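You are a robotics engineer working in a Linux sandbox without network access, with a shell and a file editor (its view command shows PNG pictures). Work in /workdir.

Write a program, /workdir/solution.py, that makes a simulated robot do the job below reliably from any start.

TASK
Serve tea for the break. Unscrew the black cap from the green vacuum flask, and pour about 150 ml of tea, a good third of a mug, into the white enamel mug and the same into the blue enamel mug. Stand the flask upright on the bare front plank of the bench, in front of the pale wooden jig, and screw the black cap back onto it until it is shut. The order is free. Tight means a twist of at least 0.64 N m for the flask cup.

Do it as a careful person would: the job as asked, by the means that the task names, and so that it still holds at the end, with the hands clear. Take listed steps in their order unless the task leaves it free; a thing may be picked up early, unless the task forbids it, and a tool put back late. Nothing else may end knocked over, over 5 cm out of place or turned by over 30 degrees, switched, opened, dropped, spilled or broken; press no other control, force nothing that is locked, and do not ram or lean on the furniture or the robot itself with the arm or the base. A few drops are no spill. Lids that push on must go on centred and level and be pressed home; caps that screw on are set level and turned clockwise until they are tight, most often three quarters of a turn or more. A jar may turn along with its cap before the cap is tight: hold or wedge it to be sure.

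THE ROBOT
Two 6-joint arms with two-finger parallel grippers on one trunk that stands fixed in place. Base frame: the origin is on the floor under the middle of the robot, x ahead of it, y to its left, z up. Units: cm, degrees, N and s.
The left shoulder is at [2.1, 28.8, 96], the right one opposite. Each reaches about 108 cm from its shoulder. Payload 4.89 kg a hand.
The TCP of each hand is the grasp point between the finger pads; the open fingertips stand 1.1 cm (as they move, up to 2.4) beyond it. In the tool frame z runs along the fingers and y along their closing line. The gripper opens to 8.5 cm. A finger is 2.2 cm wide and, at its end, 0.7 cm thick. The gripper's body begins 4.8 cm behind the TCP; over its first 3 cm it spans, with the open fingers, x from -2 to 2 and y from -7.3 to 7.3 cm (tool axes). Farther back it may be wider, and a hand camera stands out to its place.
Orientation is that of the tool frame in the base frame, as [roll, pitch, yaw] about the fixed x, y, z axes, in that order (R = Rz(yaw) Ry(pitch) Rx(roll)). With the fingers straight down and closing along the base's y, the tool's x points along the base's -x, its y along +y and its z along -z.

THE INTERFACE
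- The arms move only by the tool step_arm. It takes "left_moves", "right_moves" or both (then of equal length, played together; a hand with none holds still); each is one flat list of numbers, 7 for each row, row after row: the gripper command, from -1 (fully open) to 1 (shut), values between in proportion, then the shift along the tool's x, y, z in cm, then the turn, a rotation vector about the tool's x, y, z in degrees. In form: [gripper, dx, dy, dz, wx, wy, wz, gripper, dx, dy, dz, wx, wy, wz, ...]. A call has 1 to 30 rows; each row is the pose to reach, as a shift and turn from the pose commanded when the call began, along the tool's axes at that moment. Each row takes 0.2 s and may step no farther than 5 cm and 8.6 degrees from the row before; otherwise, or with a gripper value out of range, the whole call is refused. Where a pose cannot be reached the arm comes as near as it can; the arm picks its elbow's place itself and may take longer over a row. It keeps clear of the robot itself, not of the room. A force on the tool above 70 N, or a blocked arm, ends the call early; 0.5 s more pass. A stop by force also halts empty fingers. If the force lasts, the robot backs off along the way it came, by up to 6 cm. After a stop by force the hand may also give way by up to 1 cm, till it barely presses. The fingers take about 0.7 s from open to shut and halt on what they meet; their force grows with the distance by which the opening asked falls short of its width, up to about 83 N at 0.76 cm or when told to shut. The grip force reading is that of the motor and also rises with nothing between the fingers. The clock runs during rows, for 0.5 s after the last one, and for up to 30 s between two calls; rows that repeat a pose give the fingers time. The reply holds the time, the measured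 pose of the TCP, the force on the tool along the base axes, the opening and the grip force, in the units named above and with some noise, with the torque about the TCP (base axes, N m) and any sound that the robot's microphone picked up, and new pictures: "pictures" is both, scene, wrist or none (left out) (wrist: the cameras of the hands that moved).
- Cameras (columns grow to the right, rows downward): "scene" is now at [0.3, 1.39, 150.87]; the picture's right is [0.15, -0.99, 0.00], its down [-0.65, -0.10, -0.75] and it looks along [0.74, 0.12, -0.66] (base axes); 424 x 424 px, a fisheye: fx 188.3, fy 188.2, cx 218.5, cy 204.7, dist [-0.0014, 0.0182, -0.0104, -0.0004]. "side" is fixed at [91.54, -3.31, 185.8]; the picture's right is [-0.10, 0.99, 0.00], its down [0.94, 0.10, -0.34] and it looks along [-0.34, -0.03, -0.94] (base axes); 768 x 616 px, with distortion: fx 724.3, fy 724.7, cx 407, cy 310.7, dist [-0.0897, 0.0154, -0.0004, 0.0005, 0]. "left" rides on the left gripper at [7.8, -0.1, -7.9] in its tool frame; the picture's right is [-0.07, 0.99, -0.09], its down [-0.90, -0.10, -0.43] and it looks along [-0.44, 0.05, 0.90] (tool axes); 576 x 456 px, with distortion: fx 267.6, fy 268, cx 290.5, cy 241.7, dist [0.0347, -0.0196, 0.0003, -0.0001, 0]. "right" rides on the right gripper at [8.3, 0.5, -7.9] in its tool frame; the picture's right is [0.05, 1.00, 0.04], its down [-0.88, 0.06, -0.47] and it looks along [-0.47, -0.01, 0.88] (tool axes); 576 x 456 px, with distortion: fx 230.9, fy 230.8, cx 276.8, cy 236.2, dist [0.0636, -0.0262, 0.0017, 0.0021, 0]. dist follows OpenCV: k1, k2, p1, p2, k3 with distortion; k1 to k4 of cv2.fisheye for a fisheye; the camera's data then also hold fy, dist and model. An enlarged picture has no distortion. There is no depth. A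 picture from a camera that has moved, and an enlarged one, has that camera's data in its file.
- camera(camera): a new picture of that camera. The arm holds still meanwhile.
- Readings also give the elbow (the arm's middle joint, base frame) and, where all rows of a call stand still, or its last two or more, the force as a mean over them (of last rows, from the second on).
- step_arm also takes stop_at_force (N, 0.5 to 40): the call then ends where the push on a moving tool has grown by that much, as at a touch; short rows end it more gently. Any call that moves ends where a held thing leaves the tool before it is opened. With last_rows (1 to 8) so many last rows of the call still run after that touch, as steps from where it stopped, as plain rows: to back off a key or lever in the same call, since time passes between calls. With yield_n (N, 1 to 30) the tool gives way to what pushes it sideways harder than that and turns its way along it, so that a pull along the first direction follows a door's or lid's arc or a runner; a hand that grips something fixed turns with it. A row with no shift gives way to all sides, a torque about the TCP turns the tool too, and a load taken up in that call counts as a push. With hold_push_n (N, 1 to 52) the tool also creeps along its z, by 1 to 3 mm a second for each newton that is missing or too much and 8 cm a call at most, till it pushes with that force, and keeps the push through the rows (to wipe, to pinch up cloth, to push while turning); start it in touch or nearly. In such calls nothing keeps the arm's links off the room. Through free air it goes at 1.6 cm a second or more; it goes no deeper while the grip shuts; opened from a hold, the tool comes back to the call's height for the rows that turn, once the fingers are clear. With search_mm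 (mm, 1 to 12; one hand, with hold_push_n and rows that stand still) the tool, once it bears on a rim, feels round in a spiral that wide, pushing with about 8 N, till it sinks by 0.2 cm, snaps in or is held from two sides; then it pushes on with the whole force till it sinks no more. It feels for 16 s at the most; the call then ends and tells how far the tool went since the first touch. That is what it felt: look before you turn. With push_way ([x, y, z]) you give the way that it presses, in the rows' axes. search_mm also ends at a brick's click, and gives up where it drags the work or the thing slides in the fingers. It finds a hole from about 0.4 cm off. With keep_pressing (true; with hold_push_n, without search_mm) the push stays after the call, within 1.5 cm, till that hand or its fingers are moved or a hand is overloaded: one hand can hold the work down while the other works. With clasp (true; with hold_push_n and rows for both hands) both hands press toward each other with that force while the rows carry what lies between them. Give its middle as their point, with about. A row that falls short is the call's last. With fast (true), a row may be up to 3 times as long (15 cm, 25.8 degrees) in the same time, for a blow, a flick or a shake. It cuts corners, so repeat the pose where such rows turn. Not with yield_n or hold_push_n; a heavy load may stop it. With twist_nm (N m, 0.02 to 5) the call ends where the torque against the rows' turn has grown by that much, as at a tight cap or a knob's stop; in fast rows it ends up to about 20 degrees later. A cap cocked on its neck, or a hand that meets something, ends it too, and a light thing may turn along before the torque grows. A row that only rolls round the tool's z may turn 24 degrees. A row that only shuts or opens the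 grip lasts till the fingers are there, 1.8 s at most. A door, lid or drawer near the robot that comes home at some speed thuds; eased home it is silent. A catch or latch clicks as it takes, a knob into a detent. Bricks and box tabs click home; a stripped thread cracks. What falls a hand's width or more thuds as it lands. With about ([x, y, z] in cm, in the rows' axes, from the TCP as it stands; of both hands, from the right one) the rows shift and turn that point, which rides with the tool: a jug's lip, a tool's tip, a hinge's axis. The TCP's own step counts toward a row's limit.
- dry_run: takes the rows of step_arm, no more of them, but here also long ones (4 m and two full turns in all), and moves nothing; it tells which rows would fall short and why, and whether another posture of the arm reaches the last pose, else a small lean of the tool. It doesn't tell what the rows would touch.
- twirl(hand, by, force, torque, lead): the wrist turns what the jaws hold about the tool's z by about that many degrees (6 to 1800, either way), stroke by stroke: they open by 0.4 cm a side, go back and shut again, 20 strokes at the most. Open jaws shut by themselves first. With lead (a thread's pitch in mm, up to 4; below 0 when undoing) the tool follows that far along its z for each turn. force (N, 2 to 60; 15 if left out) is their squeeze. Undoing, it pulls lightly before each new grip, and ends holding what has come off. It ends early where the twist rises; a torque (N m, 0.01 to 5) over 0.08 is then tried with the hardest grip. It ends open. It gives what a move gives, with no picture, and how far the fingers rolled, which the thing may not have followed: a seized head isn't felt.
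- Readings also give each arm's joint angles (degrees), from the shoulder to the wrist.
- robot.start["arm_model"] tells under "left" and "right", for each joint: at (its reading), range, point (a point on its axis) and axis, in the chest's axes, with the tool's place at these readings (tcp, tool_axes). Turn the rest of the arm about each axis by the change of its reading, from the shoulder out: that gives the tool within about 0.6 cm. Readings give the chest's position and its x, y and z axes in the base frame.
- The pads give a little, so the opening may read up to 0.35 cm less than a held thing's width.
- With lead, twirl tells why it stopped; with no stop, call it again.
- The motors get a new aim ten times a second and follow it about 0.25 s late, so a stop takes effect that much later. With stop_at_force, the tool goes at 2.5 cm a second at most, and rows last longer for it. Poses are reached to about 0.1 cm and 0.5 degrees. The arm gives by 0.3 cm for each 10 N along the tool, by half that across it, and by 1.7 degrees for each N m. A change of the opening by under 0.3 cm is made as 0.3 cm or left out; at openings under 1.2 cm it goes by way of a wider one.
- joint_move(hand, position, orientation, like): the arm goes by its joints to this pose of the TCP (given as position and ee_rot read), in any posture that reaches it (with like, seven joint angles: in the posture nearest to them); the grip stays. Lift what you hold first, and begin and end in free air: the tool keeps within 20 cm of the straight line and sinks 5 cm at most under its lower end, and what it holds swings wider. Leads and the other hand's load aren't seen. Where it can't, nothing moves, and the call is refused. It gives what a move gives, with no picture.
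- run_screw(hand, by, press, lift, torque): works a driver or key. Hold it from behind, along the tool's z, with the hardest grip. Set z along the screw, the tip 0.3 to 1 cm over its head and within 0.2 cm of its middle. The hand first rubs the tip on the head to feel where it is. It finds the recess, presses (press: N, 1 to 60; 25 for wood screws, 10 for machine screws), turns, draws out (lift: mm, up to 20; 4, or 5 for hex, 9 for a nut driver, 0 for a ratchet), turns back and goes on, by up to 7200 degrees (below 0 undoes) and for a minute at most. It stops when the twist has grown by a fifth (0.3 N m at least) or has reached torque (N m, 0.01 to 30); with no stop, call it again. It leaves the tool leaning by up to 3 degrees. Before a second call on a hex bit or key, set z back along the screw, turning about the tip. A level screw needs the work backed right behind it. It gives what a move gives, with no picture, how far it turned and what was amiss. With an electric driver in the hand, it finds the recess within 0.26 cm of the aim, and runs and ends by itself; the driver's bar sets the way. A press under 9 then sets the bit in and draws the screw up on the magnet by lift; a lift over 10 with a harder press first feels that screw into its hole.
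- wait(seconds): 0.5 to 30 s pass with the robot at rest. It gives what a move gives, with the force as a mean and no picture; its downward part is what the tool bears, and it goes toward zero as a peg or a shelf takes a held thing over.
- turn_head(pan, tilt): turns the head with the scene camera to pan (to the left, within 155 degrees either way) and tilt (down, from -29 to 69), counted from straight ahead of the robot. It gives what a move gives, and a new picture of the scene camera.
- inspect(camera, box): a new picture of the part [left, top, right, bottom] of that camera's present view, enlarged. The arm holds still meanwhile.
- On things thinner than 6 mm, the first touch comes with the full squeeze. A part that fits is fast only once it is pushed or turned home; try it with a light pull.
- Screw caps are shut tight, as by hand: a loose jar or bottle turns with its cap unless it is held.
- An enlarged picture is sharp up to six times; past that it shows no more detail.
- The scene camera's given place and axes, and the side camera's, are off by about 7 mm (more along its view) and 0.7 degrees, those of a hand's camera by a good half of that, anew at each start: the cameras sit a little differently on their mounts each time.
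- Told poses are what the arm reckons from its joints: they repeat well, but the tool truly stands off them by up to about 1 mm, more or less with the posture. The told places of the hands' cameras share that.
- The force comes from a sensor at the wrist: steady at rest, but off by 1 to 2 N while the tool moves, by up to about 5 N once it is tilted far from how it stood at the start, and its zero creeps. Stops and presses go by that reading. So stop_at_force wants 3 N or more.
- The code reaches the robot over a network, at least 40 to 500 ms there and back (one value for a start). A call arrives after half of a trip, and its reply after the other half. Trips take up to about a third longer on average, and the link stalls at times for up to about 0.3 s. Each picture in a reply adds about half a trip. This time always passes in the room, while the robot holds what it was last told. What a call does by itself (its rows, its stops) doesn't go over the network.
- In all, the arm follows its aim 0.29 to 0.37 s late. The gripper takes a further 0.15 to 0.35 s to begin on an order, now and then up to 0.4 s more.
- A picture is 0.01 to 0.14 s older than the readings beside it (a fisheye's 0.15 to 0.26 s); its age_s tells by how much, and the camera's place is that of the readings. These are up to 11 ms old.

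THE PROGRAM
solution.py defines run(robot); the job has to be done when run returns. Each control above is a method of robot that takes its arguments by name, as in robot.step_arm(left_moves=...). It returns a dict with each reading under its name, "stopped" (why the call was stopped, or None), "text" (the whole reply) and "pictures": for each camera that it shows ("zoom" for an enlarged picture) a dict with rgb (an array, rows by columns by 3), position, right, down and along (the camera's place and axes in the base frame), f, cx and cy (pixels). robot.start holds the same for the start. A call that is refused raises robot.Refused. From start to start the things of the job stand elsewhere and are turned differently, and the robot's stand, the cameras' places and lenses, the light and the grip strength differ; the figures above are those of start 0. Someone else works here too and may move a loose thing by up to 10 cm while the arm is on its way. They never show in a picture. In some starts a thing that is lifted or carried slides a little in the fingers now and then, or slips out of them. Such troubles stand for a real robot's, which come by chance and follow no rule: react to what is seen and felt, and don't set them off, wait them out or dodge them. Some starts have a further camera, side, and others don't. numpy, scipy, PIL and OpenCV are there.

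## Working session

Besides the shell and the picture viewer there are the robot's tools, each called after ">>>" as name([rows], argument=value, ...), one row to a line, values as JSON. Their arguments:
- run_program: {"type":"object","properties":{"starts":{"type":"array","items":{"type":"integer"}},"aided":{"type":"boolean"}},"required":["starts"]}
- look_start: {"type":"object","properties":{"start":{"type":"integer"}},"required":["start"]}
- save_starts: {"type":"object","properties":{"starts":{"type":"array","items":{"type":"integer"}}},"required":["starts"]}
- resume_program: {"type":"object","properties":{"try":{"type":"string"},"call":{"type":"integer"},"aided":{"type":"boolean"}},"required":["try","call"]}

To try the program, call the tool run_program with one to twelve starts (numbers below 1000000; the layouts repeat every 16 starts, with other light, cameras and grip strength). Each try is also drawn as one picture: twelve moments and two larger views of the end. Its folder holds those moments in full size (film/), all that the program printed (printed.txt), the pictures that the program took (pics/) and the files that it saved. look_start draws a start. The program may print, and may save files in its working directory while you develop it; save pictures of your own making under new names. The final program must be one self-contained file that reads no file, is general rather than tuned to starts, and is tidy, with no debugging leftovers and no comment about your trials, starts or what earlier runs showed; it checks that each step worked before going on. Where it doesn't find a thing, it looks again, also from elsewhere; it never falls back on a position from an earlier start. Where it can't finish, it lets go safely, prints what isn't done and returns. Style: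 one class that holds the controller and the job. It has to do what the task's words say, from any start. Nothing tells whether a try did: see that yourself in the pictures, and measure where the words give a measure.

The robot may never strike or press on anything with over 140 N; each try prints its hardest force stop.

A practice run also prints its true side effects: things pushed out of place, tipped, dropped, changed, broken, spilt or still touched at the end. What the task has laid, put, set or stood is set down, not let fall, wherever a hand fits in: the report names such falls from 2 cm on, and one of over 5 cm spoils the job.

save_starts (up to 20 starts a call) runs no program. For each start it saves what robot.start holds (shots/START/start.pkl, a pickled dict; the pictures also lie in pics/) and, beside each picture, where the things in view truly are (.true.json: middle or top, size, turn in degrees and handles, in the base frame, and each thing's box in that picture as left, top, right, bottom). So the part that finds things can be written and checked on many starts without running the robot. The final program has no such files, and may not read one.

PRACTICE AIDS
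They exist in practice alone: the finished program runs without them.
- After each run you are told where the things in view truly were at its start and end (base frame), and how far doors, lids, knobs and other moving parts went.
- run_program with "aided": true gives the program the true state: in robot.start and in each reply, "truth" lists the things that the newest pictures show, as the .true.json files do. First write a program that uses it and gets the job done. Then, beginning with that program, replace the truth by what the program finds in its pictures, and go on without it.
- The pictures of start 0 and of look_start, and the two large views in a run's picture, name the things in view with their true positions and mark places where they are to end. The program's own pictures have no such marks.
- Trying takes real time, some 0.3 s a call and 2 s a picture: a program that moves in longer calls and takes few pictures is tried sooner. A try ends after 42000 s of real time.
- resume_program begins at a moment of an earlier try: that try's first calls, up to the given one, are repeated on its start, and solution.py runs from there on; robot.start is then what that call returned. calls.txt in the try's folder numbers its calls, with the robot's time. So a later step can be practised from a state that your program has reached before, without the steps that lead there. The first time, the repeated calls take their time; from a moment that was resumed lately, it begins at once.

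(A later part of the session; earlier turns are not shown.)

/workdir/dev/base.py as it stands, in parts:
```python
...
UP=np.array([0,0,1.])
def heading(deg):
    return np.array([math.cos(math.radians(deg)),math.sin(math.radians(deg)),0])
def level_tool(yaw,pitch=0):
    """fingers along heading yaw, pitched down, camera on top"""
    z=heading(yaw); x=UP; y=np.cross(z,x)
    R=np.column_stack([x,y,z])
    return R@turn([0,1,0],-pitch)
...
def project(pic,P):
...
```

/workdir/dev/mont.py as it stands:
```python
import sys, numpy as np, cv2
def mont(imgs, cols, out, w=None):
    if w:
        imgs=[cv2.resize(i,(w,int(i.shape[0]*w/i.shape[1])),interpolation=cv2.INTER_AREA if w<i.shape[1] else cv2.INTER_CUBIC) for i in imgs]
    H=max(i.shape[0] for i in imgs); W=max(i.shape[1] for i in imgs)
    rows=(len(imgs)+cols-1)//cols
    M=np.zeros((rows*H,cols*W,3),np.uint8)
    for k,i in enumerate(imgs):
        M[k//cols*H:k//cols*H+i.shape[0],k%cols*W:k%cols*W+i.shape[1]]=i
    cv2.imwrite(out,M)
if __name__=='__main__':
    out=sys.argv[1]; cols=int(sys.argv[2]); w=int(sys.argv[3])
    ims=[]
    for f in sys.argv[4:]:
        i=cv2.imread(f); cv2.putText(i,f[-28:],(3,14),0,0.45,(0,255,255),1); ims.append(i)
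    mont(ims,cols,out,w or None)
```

```bash
cd /workdir; cat > dev/ld.py <<'E'
import pickle,glob,sys,numpy as np,cv2
from base import heading,UP
def logs(pat):
    for f in sorted(glob.glob(f'/workdir/runs/{pat}/log.pkl'),key=lambda f:(f.split('_start')[0],int(f.split('_start')[1].split('/')[0]))):
        yield f.split('/')[-2],pickle.load(open(f,'rb'))
def truth(r):
    T=r['truth']
    f=[t for t in T if t['name']=='vacuum flask'][0]; zb=f['centre'][2]-12.65
    F=np.array([*f['centre'][:2],zb])
    mugs=sorted([np.array([*t['centre'][:2],t['foot_top_z'][0]])-1.6*heading(t['yaw']) for t in T if 'mug' in t['name']],key=lambda m:m[1])
    B=[t for t in T if 'bench' in t['name']]
    return F,mugs,B[0] if B else None
E
cd dev; python3 -c "
from ld import *
from mont import mont
ims=[];i2=[]
for n,L in logs('008*'):
    H=[x for x in L if x[1]=='joint_move'][0][3]['hand']
    ims.append(L[1][4]['pictures']['zoom']['rgb'][100:330,:,::-1].copy())
    p=[x for x in L if x[2]=='near'][0][4]['pictures'][H]['rgb']
    f=p.astype(float); g=(f[...,1]-np.maximum(f[...,0],f[...,2]))/(f[...,1]+10)
    i2.append(np.hstack([p[:,130:430,::-1],cv2.applyColorMap(np.clip(g*400,0,255).astype(np.uint8),cv2.COLORMAP_JET)[:,180:380]]))
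mont(ims,4,'m1.png'); mont(i2,4,'m2.png',420)
"
```

```text
(no output)
```

View /workdir/dev/m1.png

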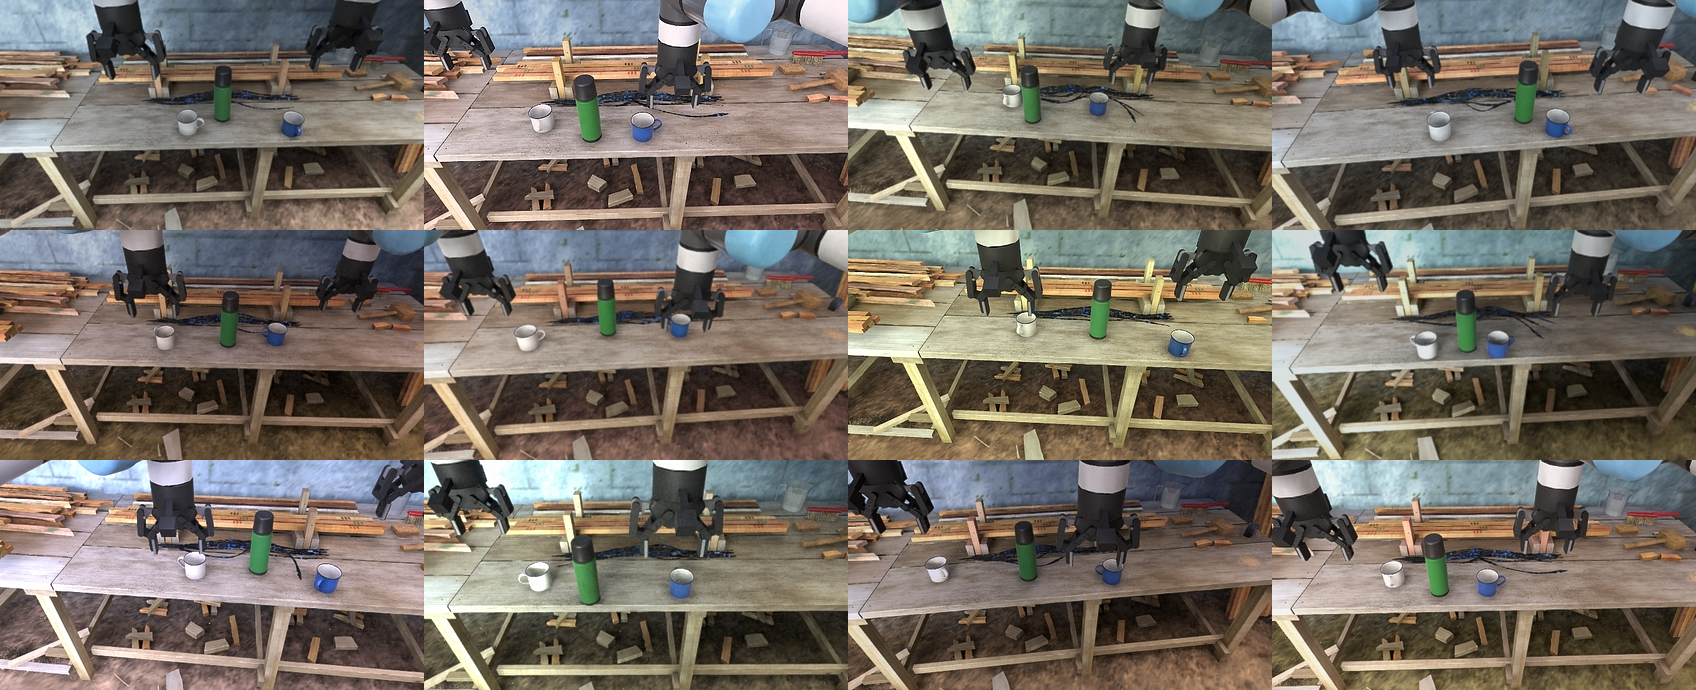

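View /workdir/dev/m2.png

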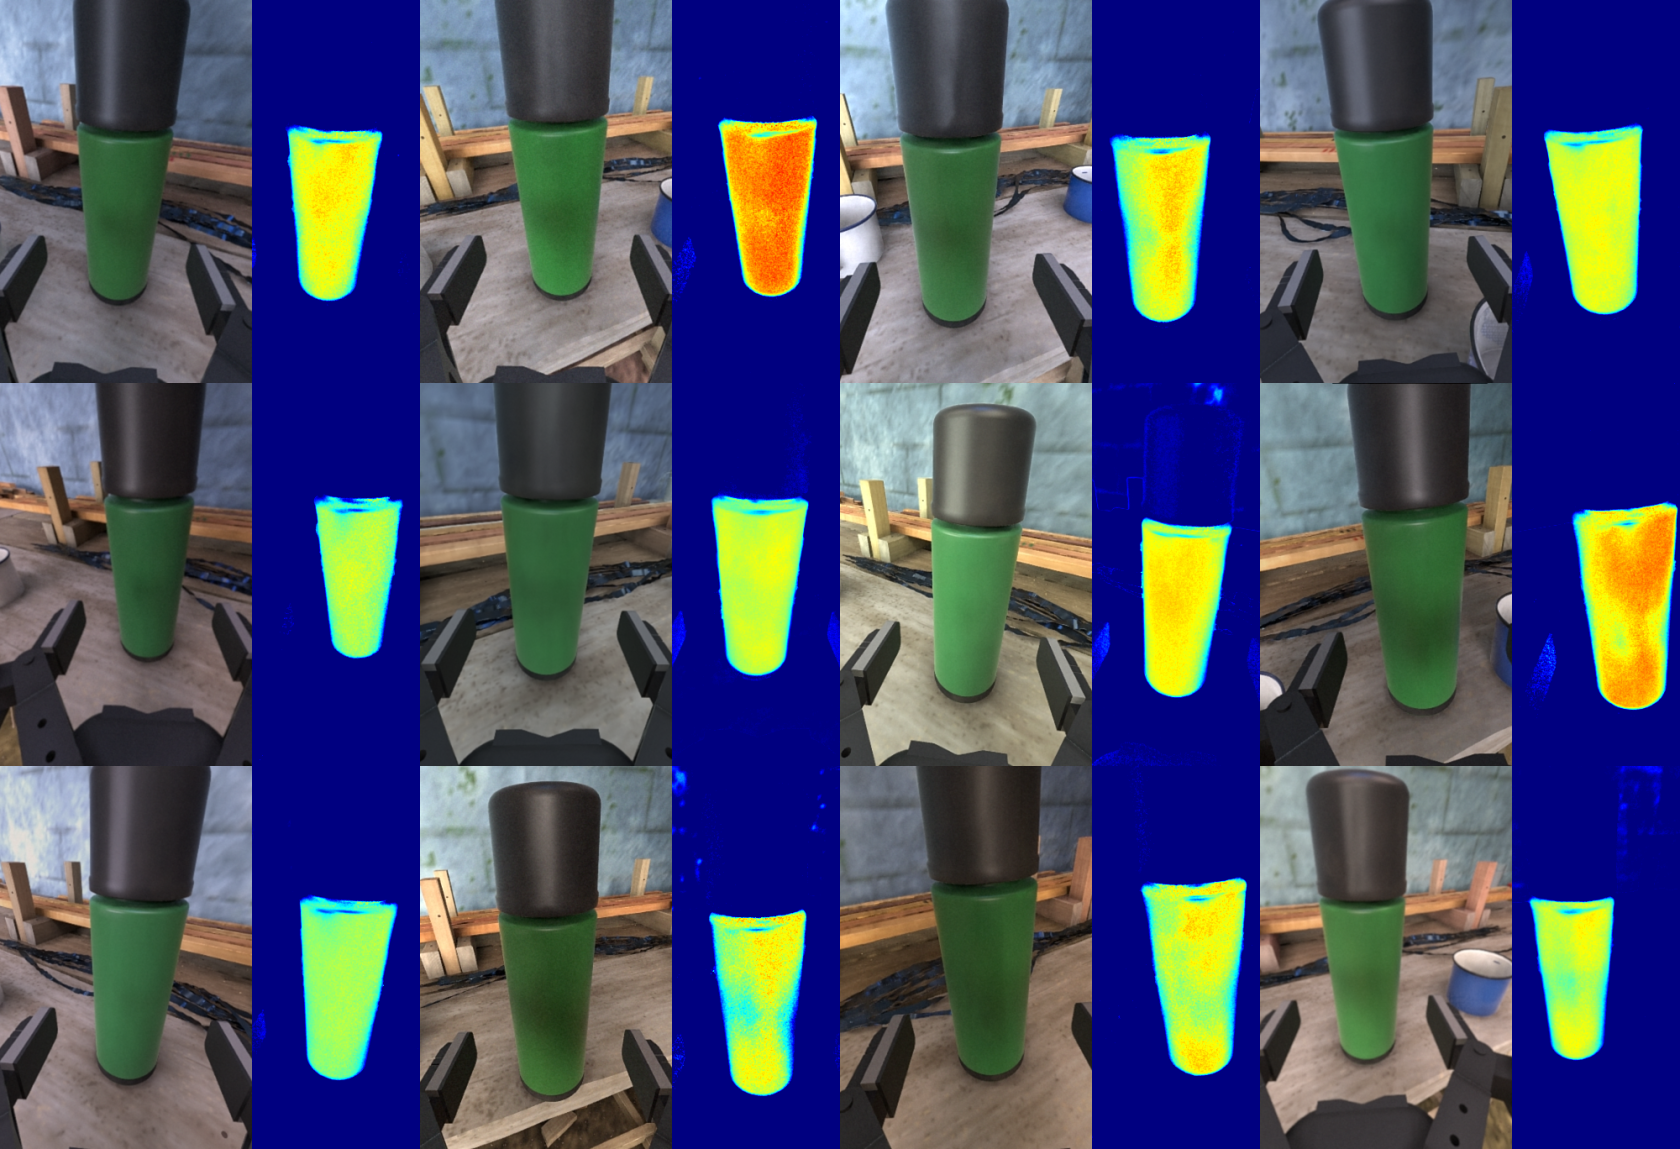

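```bash
cd /workdir/dev; cat > vis.py <<'E'
from base import *
from scipy import ndimage
from scipy.optimize import least_squares
from scipy.spatial import ConvexHull

def cam_axes(pic): return np.array([pic['right'],pic['down'],pic['along']])
def flatten(pic,px):
    K=np.array([[pic['f'],0,pic['cx']],[0,pic.get('fy',pic['f']),pic['cy']],[0,0,1.]])
    px=np.asarray(px,float).reshape(-1,1,2)
    if pic.get('model')=='fisheye': return cv2.fisheye.undistortPoints(px,K,np.asarray(pic['dist'],float))[:,0]
    return cv2.undistortPoints(px,K,np.asarray(pic.get('dist',np.zeros(5)),float))[:,0]
def on_plane(pic,px,z):
    f=flatten(pic,px); d=np.c_[f,np.ones(len(f))]@cam_axes(pic)
    return pic['position']+d*((z-pic['position'][2])/d[:,2])[:,None]
def sample(img,px):
    px=px.astype(np.float32)
    return cv2.remap(img,px[...,0],px[...,1],cv2.INTER_LINEAR,borderMode=cv2.BORDER_REPLICATE)
def look_up(pic,img,P):
    return sample(img,project(pic,P.reshape(-1,3)).reshape(*P.shape[:-1],2))
def green_outline(pic):
    rgb=cv2.GaussianBlur(pic['rgb'].astype(np.float32),(0,0),0.8)
    green=(rgb[...,1]-np.maximum(rgb[...,0],rgb[...,2]))/(rgb[...,1]+10)
    lab,n=ndimage.label(ndimage.binary_opening(green>0.2,iterations=2))
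    if not n: return None
    core=lab==np.argmax(np.bincount(lab.ravel())[1:])+1
    if core.sum()<150: return None
    mask=ndimage.binary_opening(green>0.35*np.median(green[core]),iterations=2)
    mask=cv2.morphologyEx(mask.astype(np.uint8),cv2.MORPH_CLOSE,np.ones((5,5),np.uint8))
    lab,n=ndimage.label(mask); mask=lab==np.bincount(lab[core]).argmax()
    px=max(cv2.findContours(mask.astype(np.uint8),cv2.RETR_EXTERNAL,cv2.CHAIN_APPROX_NONE)[0],key=len)[:,0].astype(float)
    along=ndimage.gaussian_filter1d(px,4,axis=0,order=1,mode='wrap')
    out=np.c_[-along[:,1],along[:,0]]; out/=np.linalg.norm(out,axis=1,keepdims=True)+1e-9
    steps=np.arange(-1.5,2.5+0.012*np.sqrt(mask.sum()),0.25)
    prof=sample(rgb,px[:,None]+steps[:,None]*out[:,None])
    jump=np.linalg.norm(prof[:,4:]-prof[:,:-4],axis=2)
    px=px+steps[2:-2][jump.argmax(1)][:,None]*out
    h,w=mask.shape
    px=px[(px>4).all(1)&(px<[w-5,h-5]).all(1)]
    return px[::max(1,len(px)//250)]
RING=np.array([heading(a) for a in range(0,360,10)])
PROF=dict(r=3.7,h0=1.3,h1=19.3,h2=19.7,r2=3.4,rn=2.6,top=25.3,c0=19.95,rc=3.65)
def hull_gap(pic,flat,foot,R,rings):
    P=np.concatenate([(RING*r+UP*h) for h,r in rings])@R.T+foot-pic['position']
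    X=P@cam_axes(pic).T
    eq=ConvexHull(X[:,:2]/np.maximum(X[:,2:],0.3)).equations
    return (flat@eq[:,:2].T+eq[:,2]).max(1)
def flask_gap(pic,flat,foot,R,size,capped,p=PROF):
    g=hull_gap(pic,flat,foot,R*size,[(p['h0'],p['r']),(p['h1'],p['r']),(p['h2'],p['r2'])])
    if capped: g=np.maximum(g,-hull_gap(pic,flat,foot,R*size,[(p['c0'],p['rc']),(25,p['rc'])]))
    else: g=np.minimum(g,hull_gap(pic,flat,foot,R*size,[(15,p['rn']),(p['top'],p['rn'])]))
    return g*pic['f']
E
cat > t1.py <<'E'
from ld import *; from vis import *; from mont import mont
import time
np.set_printoptions(precision=2,suppress=True,linewidth=200)
D=[];ims=[]
for n,L in logs('008*'):
    H=[x for x in L if x[1]=='joint_move'][0][3]['hand']
    F,M,B=truth(L[0][4])
    pics=[[x for x in L if x[2]==t][0][4]['pictures'][H] for t in ('far','mid','near','near2')]
    fl=[flatten(p,green_outline(p)) for p in pics]
    keys=['r','h0','h1','h2','c0']
    def res(x):
        p=dict(PROF); p.update(zip(keys,x[2:]))
        return np.concatenate([flask_gap(pic,f,F+[x[0],x[1],0],np.eye(3),1,True,p) for pic,f in zip(pics,fl)])
    t=time.time();s=least_squares(res,[0,0]+[PROF[k] for k in keys],loss='cauchy',f_scale=1,diff_step=None)
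    R=level_tool(-20 if H=='left' else 20)
    print(n,(R.T@[*s.x[:2],0])[1:],s.x[2:],np.median(np.abs(s.fun)).round(2),(np.abs(s.fun)<1.5).mean().round(2),round(time.time()-t,2))
    im=cv2.resize(pics[2]['rgb'][:,:,::-1],None,fx=2,fy=2)
    for u,v in green_outline(pics[2]): cv2.circle(im,(int(2*u+1),int(2*v+1)),1,(0,0,255),-1)
    u=int(project(pics[2],F+UP*12)[0,0]*2)
    ims.append(im[250:800,u-150:u+150])
mont(ims,6,'m1.png')
E
python3 t1.py
```

```text
008_start0 [ 0.13 -0.15] [ 3.75  1.4  19.05 19.19 19.88] 0.66 0.84 0.09
008_start1 [-0.11 -0.77] [ 3.74  1.38 19.04 19.41 19.82] 0.56 0.85 0.09
008_start2 [ 0.15 -0.46] [ 3.73  1.63 19.09 19.24 19.91] 0.6 0.89 0.2
008_start5 [0.24 0.57] [ 3.72  1.12 18.51 18.84 19.29] 0.53 0.9 0.16
008_start6 [-0.1  -0.23] [ 3.73  1.63 19.12 19.19 20.1 ] 0.64 0.82 0.07
008_start7 [ 0.35 -0.16] [ 3.76  1.67 19.13 19.59 19.95] 0.48 0.9 0.09
008_start8 [-0.29  0.43] [ 3.75  1.34 18.77 19.58 19.69] 0.58 0.85 0.07
008_start10 [ 0.34 -0.03] [ 3.73  1.8  19.31 18.88 20.  ] 0.74 0.83 0.12
008_start11 [-0.08 -0.4 ] [ 3.76  1.79 19.37 19.4  20.16] 0.57 0.87 0.12
008_start12 [-0.05 -0.16] [ 3.74  0.88 18.2  19.45 19.3 ] 0.65 0.78 0.18
008_start13 [ 0.25 -0.2 ] [ 3.75  1.54 19.07 19.53 19.94] 0.56 0.88 0.08
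008_start17 [-0.07  0.72] [ 3.72  1.02 18.34 19.58 19.4 ] 0.69 0.76 0.14
```

View /workdir/dev/m1.png

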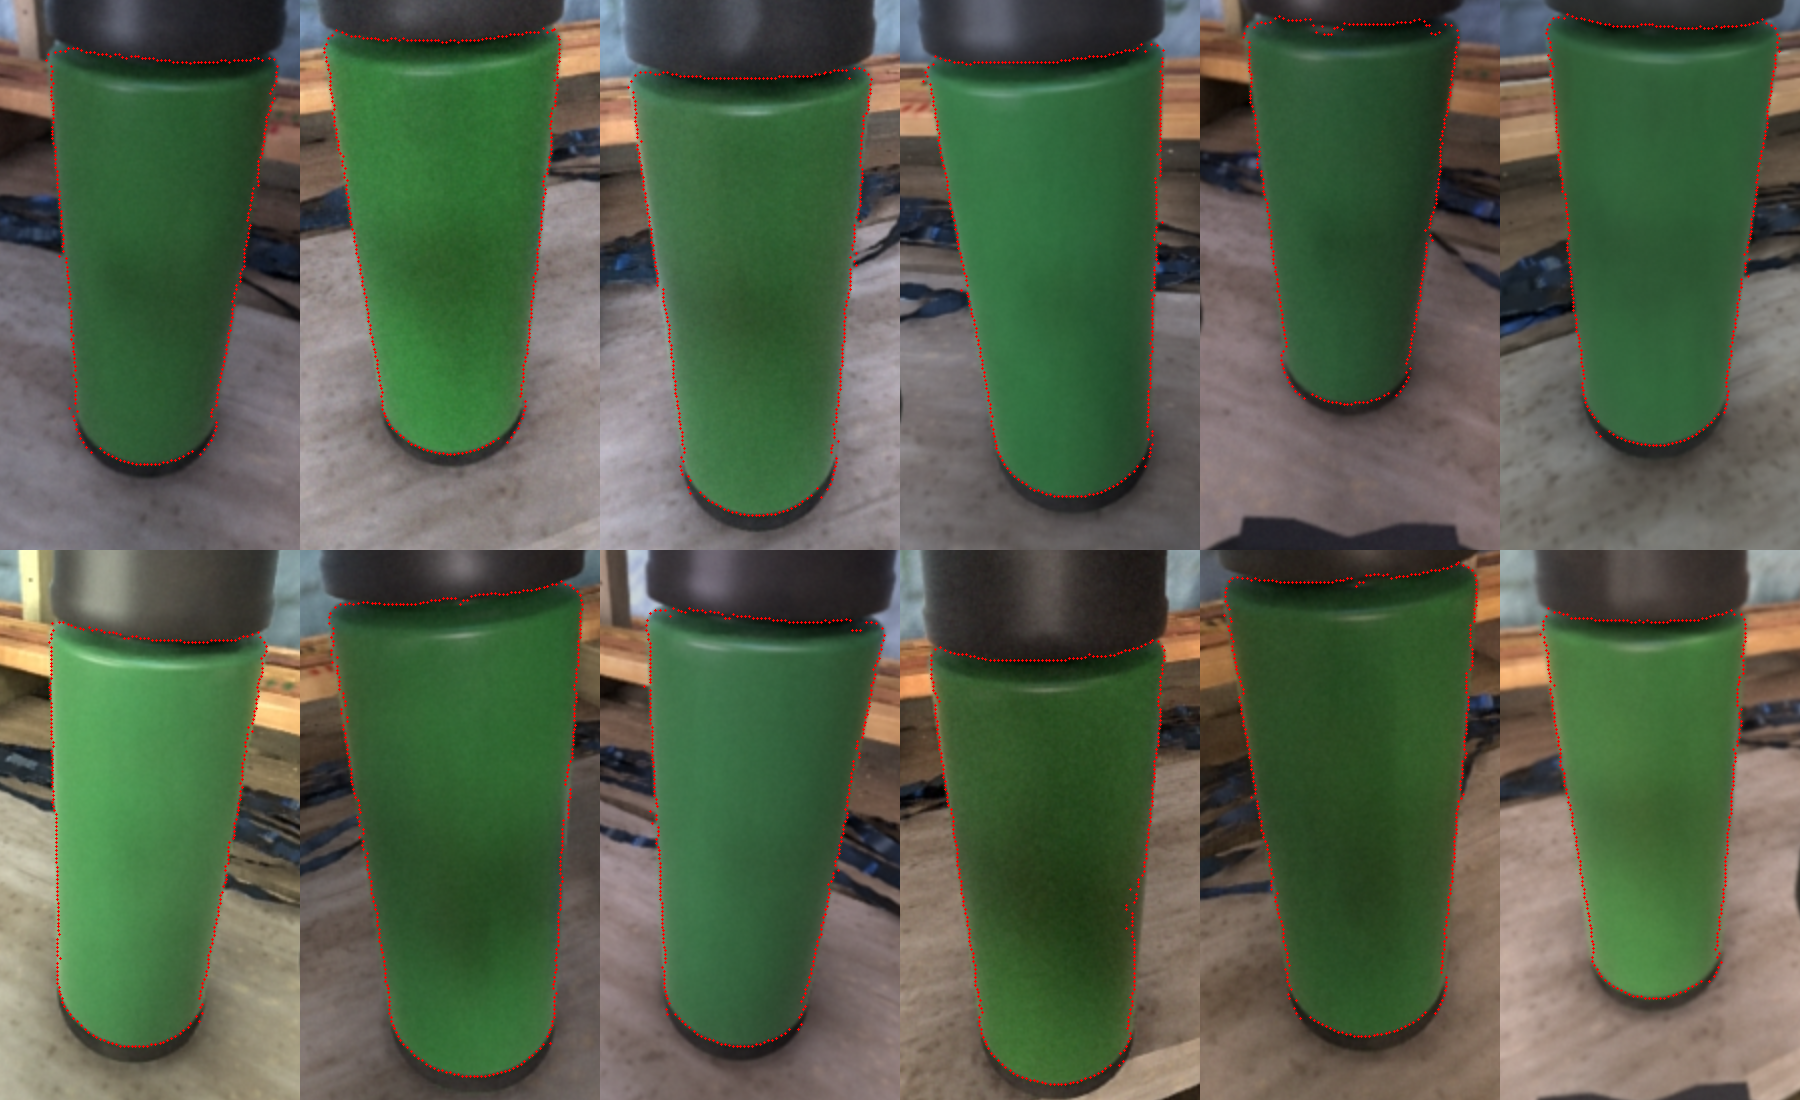

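```bash
cd /workdir/dev; cat > t2.py <<'E'
from ld import *; from vis import *; from mont import mont
ims=[]
for n,L in logs('008*'):
    H=[x for x in L if x[1]=='joint_move'][0][3]['hand']
    r=[x for x in L if x[2]=='mid'][0][4]; pic=r['pictures'][H]
    p=np.array(r[H+'_position']);R=Rot.from_euler('xyz',r[H+'_ee_rot'],degrees=True).as_matrix()
    z,y=np.mgrid[3:-5:-0.025,-7:7:0.025]
    P=np.stack([np.full_like(y,1.1),y,z],-1)@R.T+p
    im=look_up(pic,pic['rgb'],P)[:,:,::-1]
    im=(255*(im/255.)**0.7).astype(np.uint8)
    o=r[H+'_opening']/2
    for sg in (1,-1):
      for yy in (o,o+0.7):
        for zz in (1.1,-2.65): cv2.circle(im,(int((sg*yy+7)*40),int((3-zz)*40)),2,(0,0,255),-1)
    ims.append(im)
mont(ims,3,'m1.png')
E
python3 t2.py
```

```text
(no output)
```

View /workdir/dev/m1.png

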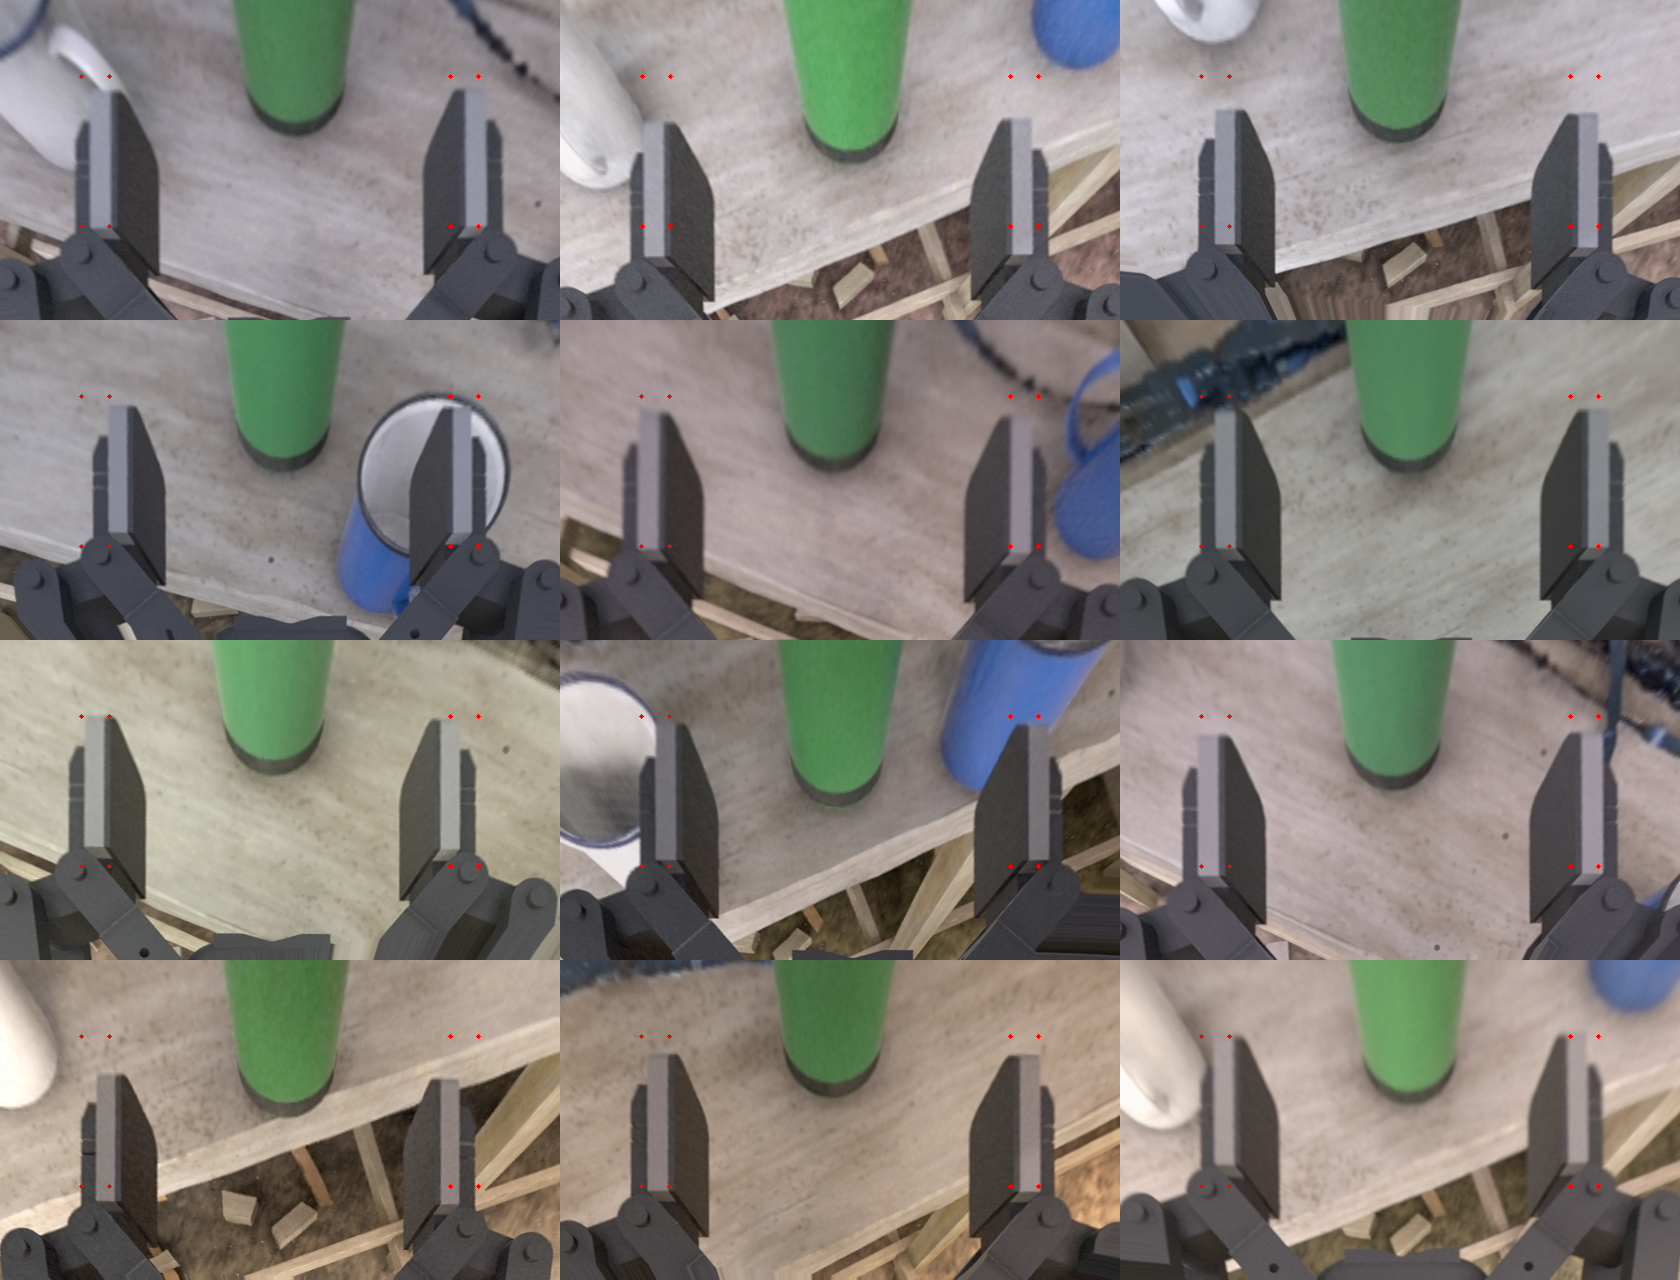

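```bash
cd /workdir && ls -la . dev runs && cat dev/base.py dev/lab.py
```

```text
.:
total 36
drwxr-xr-x  7 agent agent 4096 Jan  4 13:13 .
drwxr-xr-x 22 root  root  4096 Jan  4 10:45 ..
drwxr-xr-x  2 agent agent 4096 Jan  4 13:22 dev
drwxr-xr-x  2 agent agent 4096 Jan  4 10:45 pics
drwxr-xr-x 24 agent agent 4096 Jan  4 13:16 runs
drwxr-xr-x 34 agent agent 4096 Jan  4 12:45 shots
-rw-r--r--  1 agent agent 7685 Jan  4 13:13 solution.py
drwxr-xr-x  3 agent agent 4096 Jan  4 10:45 start0

dev:
total 4824
drwxr-xr-x 2 agent agent    4096 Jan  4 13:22 .
drwxr-xr-x 7 agent agent    4096 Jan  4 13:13 ..
-rw-r--r-- 1 agent agent    1507 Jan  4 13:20 a6.py
-rw-r--r-- 1 agent agent    2453 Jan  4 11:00 base.py
-rw-r--r-- 1 agent agent    1372 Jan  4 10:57 e1.py
-rw-r--r-- 1 agent agent     980 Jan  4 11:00 e2.py
-rw-r--r-- 1 agent agent    1823 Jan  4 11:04 e3.py
-rw-r--r-- 1 agent agent     915 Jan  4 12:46 e4.py
-rw-r--r-- 1 agent agent    2885 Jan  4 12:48 e5.py
-rw-r--r-- 1 agent agent    3050 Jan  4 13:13 e6.py
-rw-r--r-- 1 agent agent    2182 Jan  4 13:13 lab.py
-rw-r--r-- 1 agent agent     649 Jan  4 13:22 ld.py
-rw-r--r-- 1 agent agent 2681478 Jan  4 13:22 m1.png
-rw-r--r-- 1 agent agent 2189095 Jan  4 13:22 m2.png
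-rw-r--r-- 1 agent agent     740 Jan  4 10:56 mont.py
-rw-r--r-- 1 agent agent    1152 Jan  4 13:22 t1.py
-rw-r--r-- 1 agent agent     698 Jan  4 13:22 t2.py
-rw-r--r-- 1 agent agent    2886 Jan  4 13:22 vis.py

runs:
total 96
drwxr-xr-x 24 agent agent 4096 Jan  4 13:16 .
drwxr-xr-x  7 agent agent 4096 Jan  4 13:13 ..
drwxr-xr-x  4 agent agent 4096 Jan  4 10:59 002_start3
drwxr-xr-x  4 agent agent 4096 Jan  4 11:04 003_start3
drwxr-xr-x  4 agent agent 4096 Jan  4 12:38 004_start3
drwxr-xr-x  4 agent agent 4096 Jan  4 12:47 006_start1
drwxr-xr-x  4 agent agent 4096 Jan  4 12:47 006_start2
drwxr-xr-x  4 agent agent 4096 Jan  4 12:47 006_start4
drwxr-xr-x  4 agent agent 4096 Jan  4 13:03 007_start1
drwxr-xr-x  4 agent agent 4096 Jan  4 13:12 007_start3
drwxr-xr-x  4 agent agent 4096 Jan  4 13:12 007_start4
drwxr-xr-x  4 agent agent 4096 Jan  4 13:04 007_start9
drwxr-xr-x  4 agent agent 4096 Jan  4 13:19 008_start0
drwxr-xr-x  4 agent agent 4096 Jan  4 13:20 008_start1
drwxr-xr-x  4 agent agent 4096 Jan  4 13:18 008_start10
drwxr-xr-x  4 agent agent 4096 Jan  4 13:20 008_start11
drwxr-xr-x  4 agent agent 4096 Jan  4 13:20 008_start12
drwxr-xr-x  4 agent agent 4096 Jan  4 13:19 008_start13
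drwxr-xr-x  4 agent agent 4096 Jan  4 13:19 008_start17
drwxr-xr-x  4 agent agent 4096 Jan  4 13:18 008_start2
drwxr-xr-x  4 agent agent 4096 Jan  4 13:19 008_start5
drwxr-xr-x  4 agent agent 4096 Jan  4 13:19 008_start6
drwxr-xr-x  4 agent agent 4096 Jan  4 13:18 008_start7
drwxr-xr-x  4 agent agent 4096 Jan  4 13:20 008_start8
import math, pickle
import numpy as np, cv2
from scipy.spatial.transform import Rotation as Rot

def unit(v):
    v=np.asarray(v,float); return v/np.linalg.norm(v)
def turn(axis,deg):
    return cv2.Rodrigues(np.asarray(axis,float)*math.radians(deg))[0]
def rotvec(R):
    return np.degrees(Rot.from_matrix(R).as_rotvec())
UP=np.array([0,0,1.])
def heading(deg):
    return np.array([math.cos(math.radians(deg)),math.sin(math.radians(deg)),0])
def level_tool(yaw,pitch=0):
    """fingers along heading yaw, pitched down, camera on top"""
    z=heading(yaw); x=UP; y=np.cross(z,x)
    R=np.column_stack([x,y,z])
    return R@turn([0,1,0],-pitch)
class Arm:
    def __init__(s,model,chest,axes):
        A=np.array(axes,float).T; c=np.array(chest,float)
        s.idx=[i for i,a in enumerate(model['axis']) if np.linalg.norm(a)>0.5]
        s.at=np.array(model['at'])[s.idx]; s.range=np.array(model['range'])[s.idx]
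        s.point=np.array(model['point'])[s.idx]@A.T+c
        s.axis=np.array([unit(A@model['axis'][i]) for i in s.idx])
        s.tcp=A@model['tcp']+c; s.R=A@np.array(model['tool_axes']).T
    def fk(s,q):
        R=np.eye(3); t=np.zeros(3); P=[];Ax=[]
        for p,a,d in zip(s.point,s.axis,np.asarray(q)-s.at):
            P.append(R@p+t);Ax.append(R@a)
            Q=turn(a,d); t=t+R@(p-Q@p); R=R@Q
        return R@s.tcp+t,R@s.R,np.array(P),np.array(Ax)
    def ik(s,p,R,q):
        q=np.array(q,float)
        for _ in range(60):
            pp,RR,P,Ax=s.fk(q)
            e=np.r_[p-pp,20*Rot.from_matrix(R@RR.T).as_rotvec()]
            if np.linalg.norm(e)<0.02: return q
            J=np.vstack([np.cross(Ax,pp-P).T,20*Ax.T])
            dq=np.linalg.solve(J.T@J+0.5*np.eye(6),J.T@e)
            q+=np.degrees(dq*min(1,0.4/np.abs(dq).max()))
        return None
def project(pic,P):
    P=np.atleast_2d(P)-pic['position']
    X=np.stack([P@pic['right'],P@pic['down'],P@pic['along']],-1)
    x,y=X[:,0]/X[:,2],X[:,1]/X[:,2]
    k=pic.get('dist'); r2=x*x+y*y
    if pic.get('model')=='fisheye':
        r=np.sqrt(r2)+1e-12; t=np.arctan(r); s=t*(1+k[0]*t**2+k[1]*t**4+k[2]*t**6+k[3]*t**8)/r; x,y=x*s,y*s
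    elif k is not None:
        s=1+k[0]*r2+k[1]*r2**2+k[4]*r2**3
        x,y=x*s+2*k[2]*x*y+k[3]*(r2+2*x*x),y*s+k[2]*(r2+2*y*y)+2*k[3]*x*y
    return np.stack([pic['f']*x+pic['cx'],pic.get('fy',pic['f'])*y+pic['cy']],-1)
def boxat(pic,P,half):
    u,v=project(pic,P)[0]; return [int(u-half),int(v-half),int(u+half),int(v+half)]
class Lab:
    def __init__(s,robot):
        s.r=robot; s.last=robot.start; s.log=[]; s.n=0
        s.grip={'left':-1,'right':-1}; s.cmd={h:s.pose(h) for h in s.grip}
        s.pics=[]
    def pose(s,h):
        return np.array(s.last[h+'_position'],float),Rot.from_euler('xyz',s.last[h+'_ee_rot'],degrees=True).as_matrix()
    def call(s,name,show=False,tag='',**kw):
        s.n+=1
        import time; t=time.time()
        r=getattr(s.r,name)(**kw)
        r['wall']=(t,time.time())
        if 'left_position' in r: s.last=r
        s.log.append((s.n,name,tag,kw,r))
        if show: print('---',s.n,name,tag,'\n',r['text'])
        return r
    def save(s): pickle.dump(s.log,open('log.pkl','wb'))
    def brief(s,h,tag=''):
        r=s.last
        print(s.n,tag,r['clock'],h,r[h+'_position'],r[h+'_ee_rot'],'F',r[h+'_force'],'T',r[h+'_ft_torque'],'op',r[h+'_opening'],r[h+'_finger_force'],r['stopped'])
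    def path(s,h,poses,grip=None,show=False,tag='',**kw):
        if grip is not None: s.grip[h]=grip
        for i in range(0,len(poses),30):
            p0,R0=s.cmd[h]; rows=[]
            for p,R in poses[i:i+30]:
                rows+=[s.grip[h],*(R0.T@(p-p0)),*rotvec(R0.T@R)]
            r=s.call('step_arm',show,tag,**{h+'_moves':[float(x) for x in rows]},**kw)
            s.cmd[h]=(p,R)
            if r['stopped'] or 'hold_push_n' in kw or 'yield_n' in kw:
                s.cmd[h]=s.pose(h)
            if r['stopped']: break
        s.brief(h,tag)
        return r
    def move(s,h,p=None,R=None,v=3,w=6,**kw):
        p0,R0=s.cmd[h]
        p=p0 if p is None else np.array(p,float); R=R0 if R is None else R
        rv=rotvec(R0.T@R)
        n=max(1,int(math.ceil(max(np.linalg.norm(p-p0)/v,np.linalg.norm(rv)/w))))
        return s.path(h,[(p0+(p-p0)*k/n,R0@turn(rv,k/n)) for k in range(1,n+1)],**kw)
    def jm(s,h,p,R,like=None,show=False):
        kw={} if like is None else {'like':like}
        r=s.call('joint_move',show,hand=h,position=[float(x) for x in p],orientation=[float(x) for x in Rot.from_matrix(R).as_euler('xyz',degrees=True)],**kw)
        s.cmd[h]=(np.array(p,float),R); s.brief(h,'jm')
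def down_tool(yaw):
    return level_tool(yaw,90)
```

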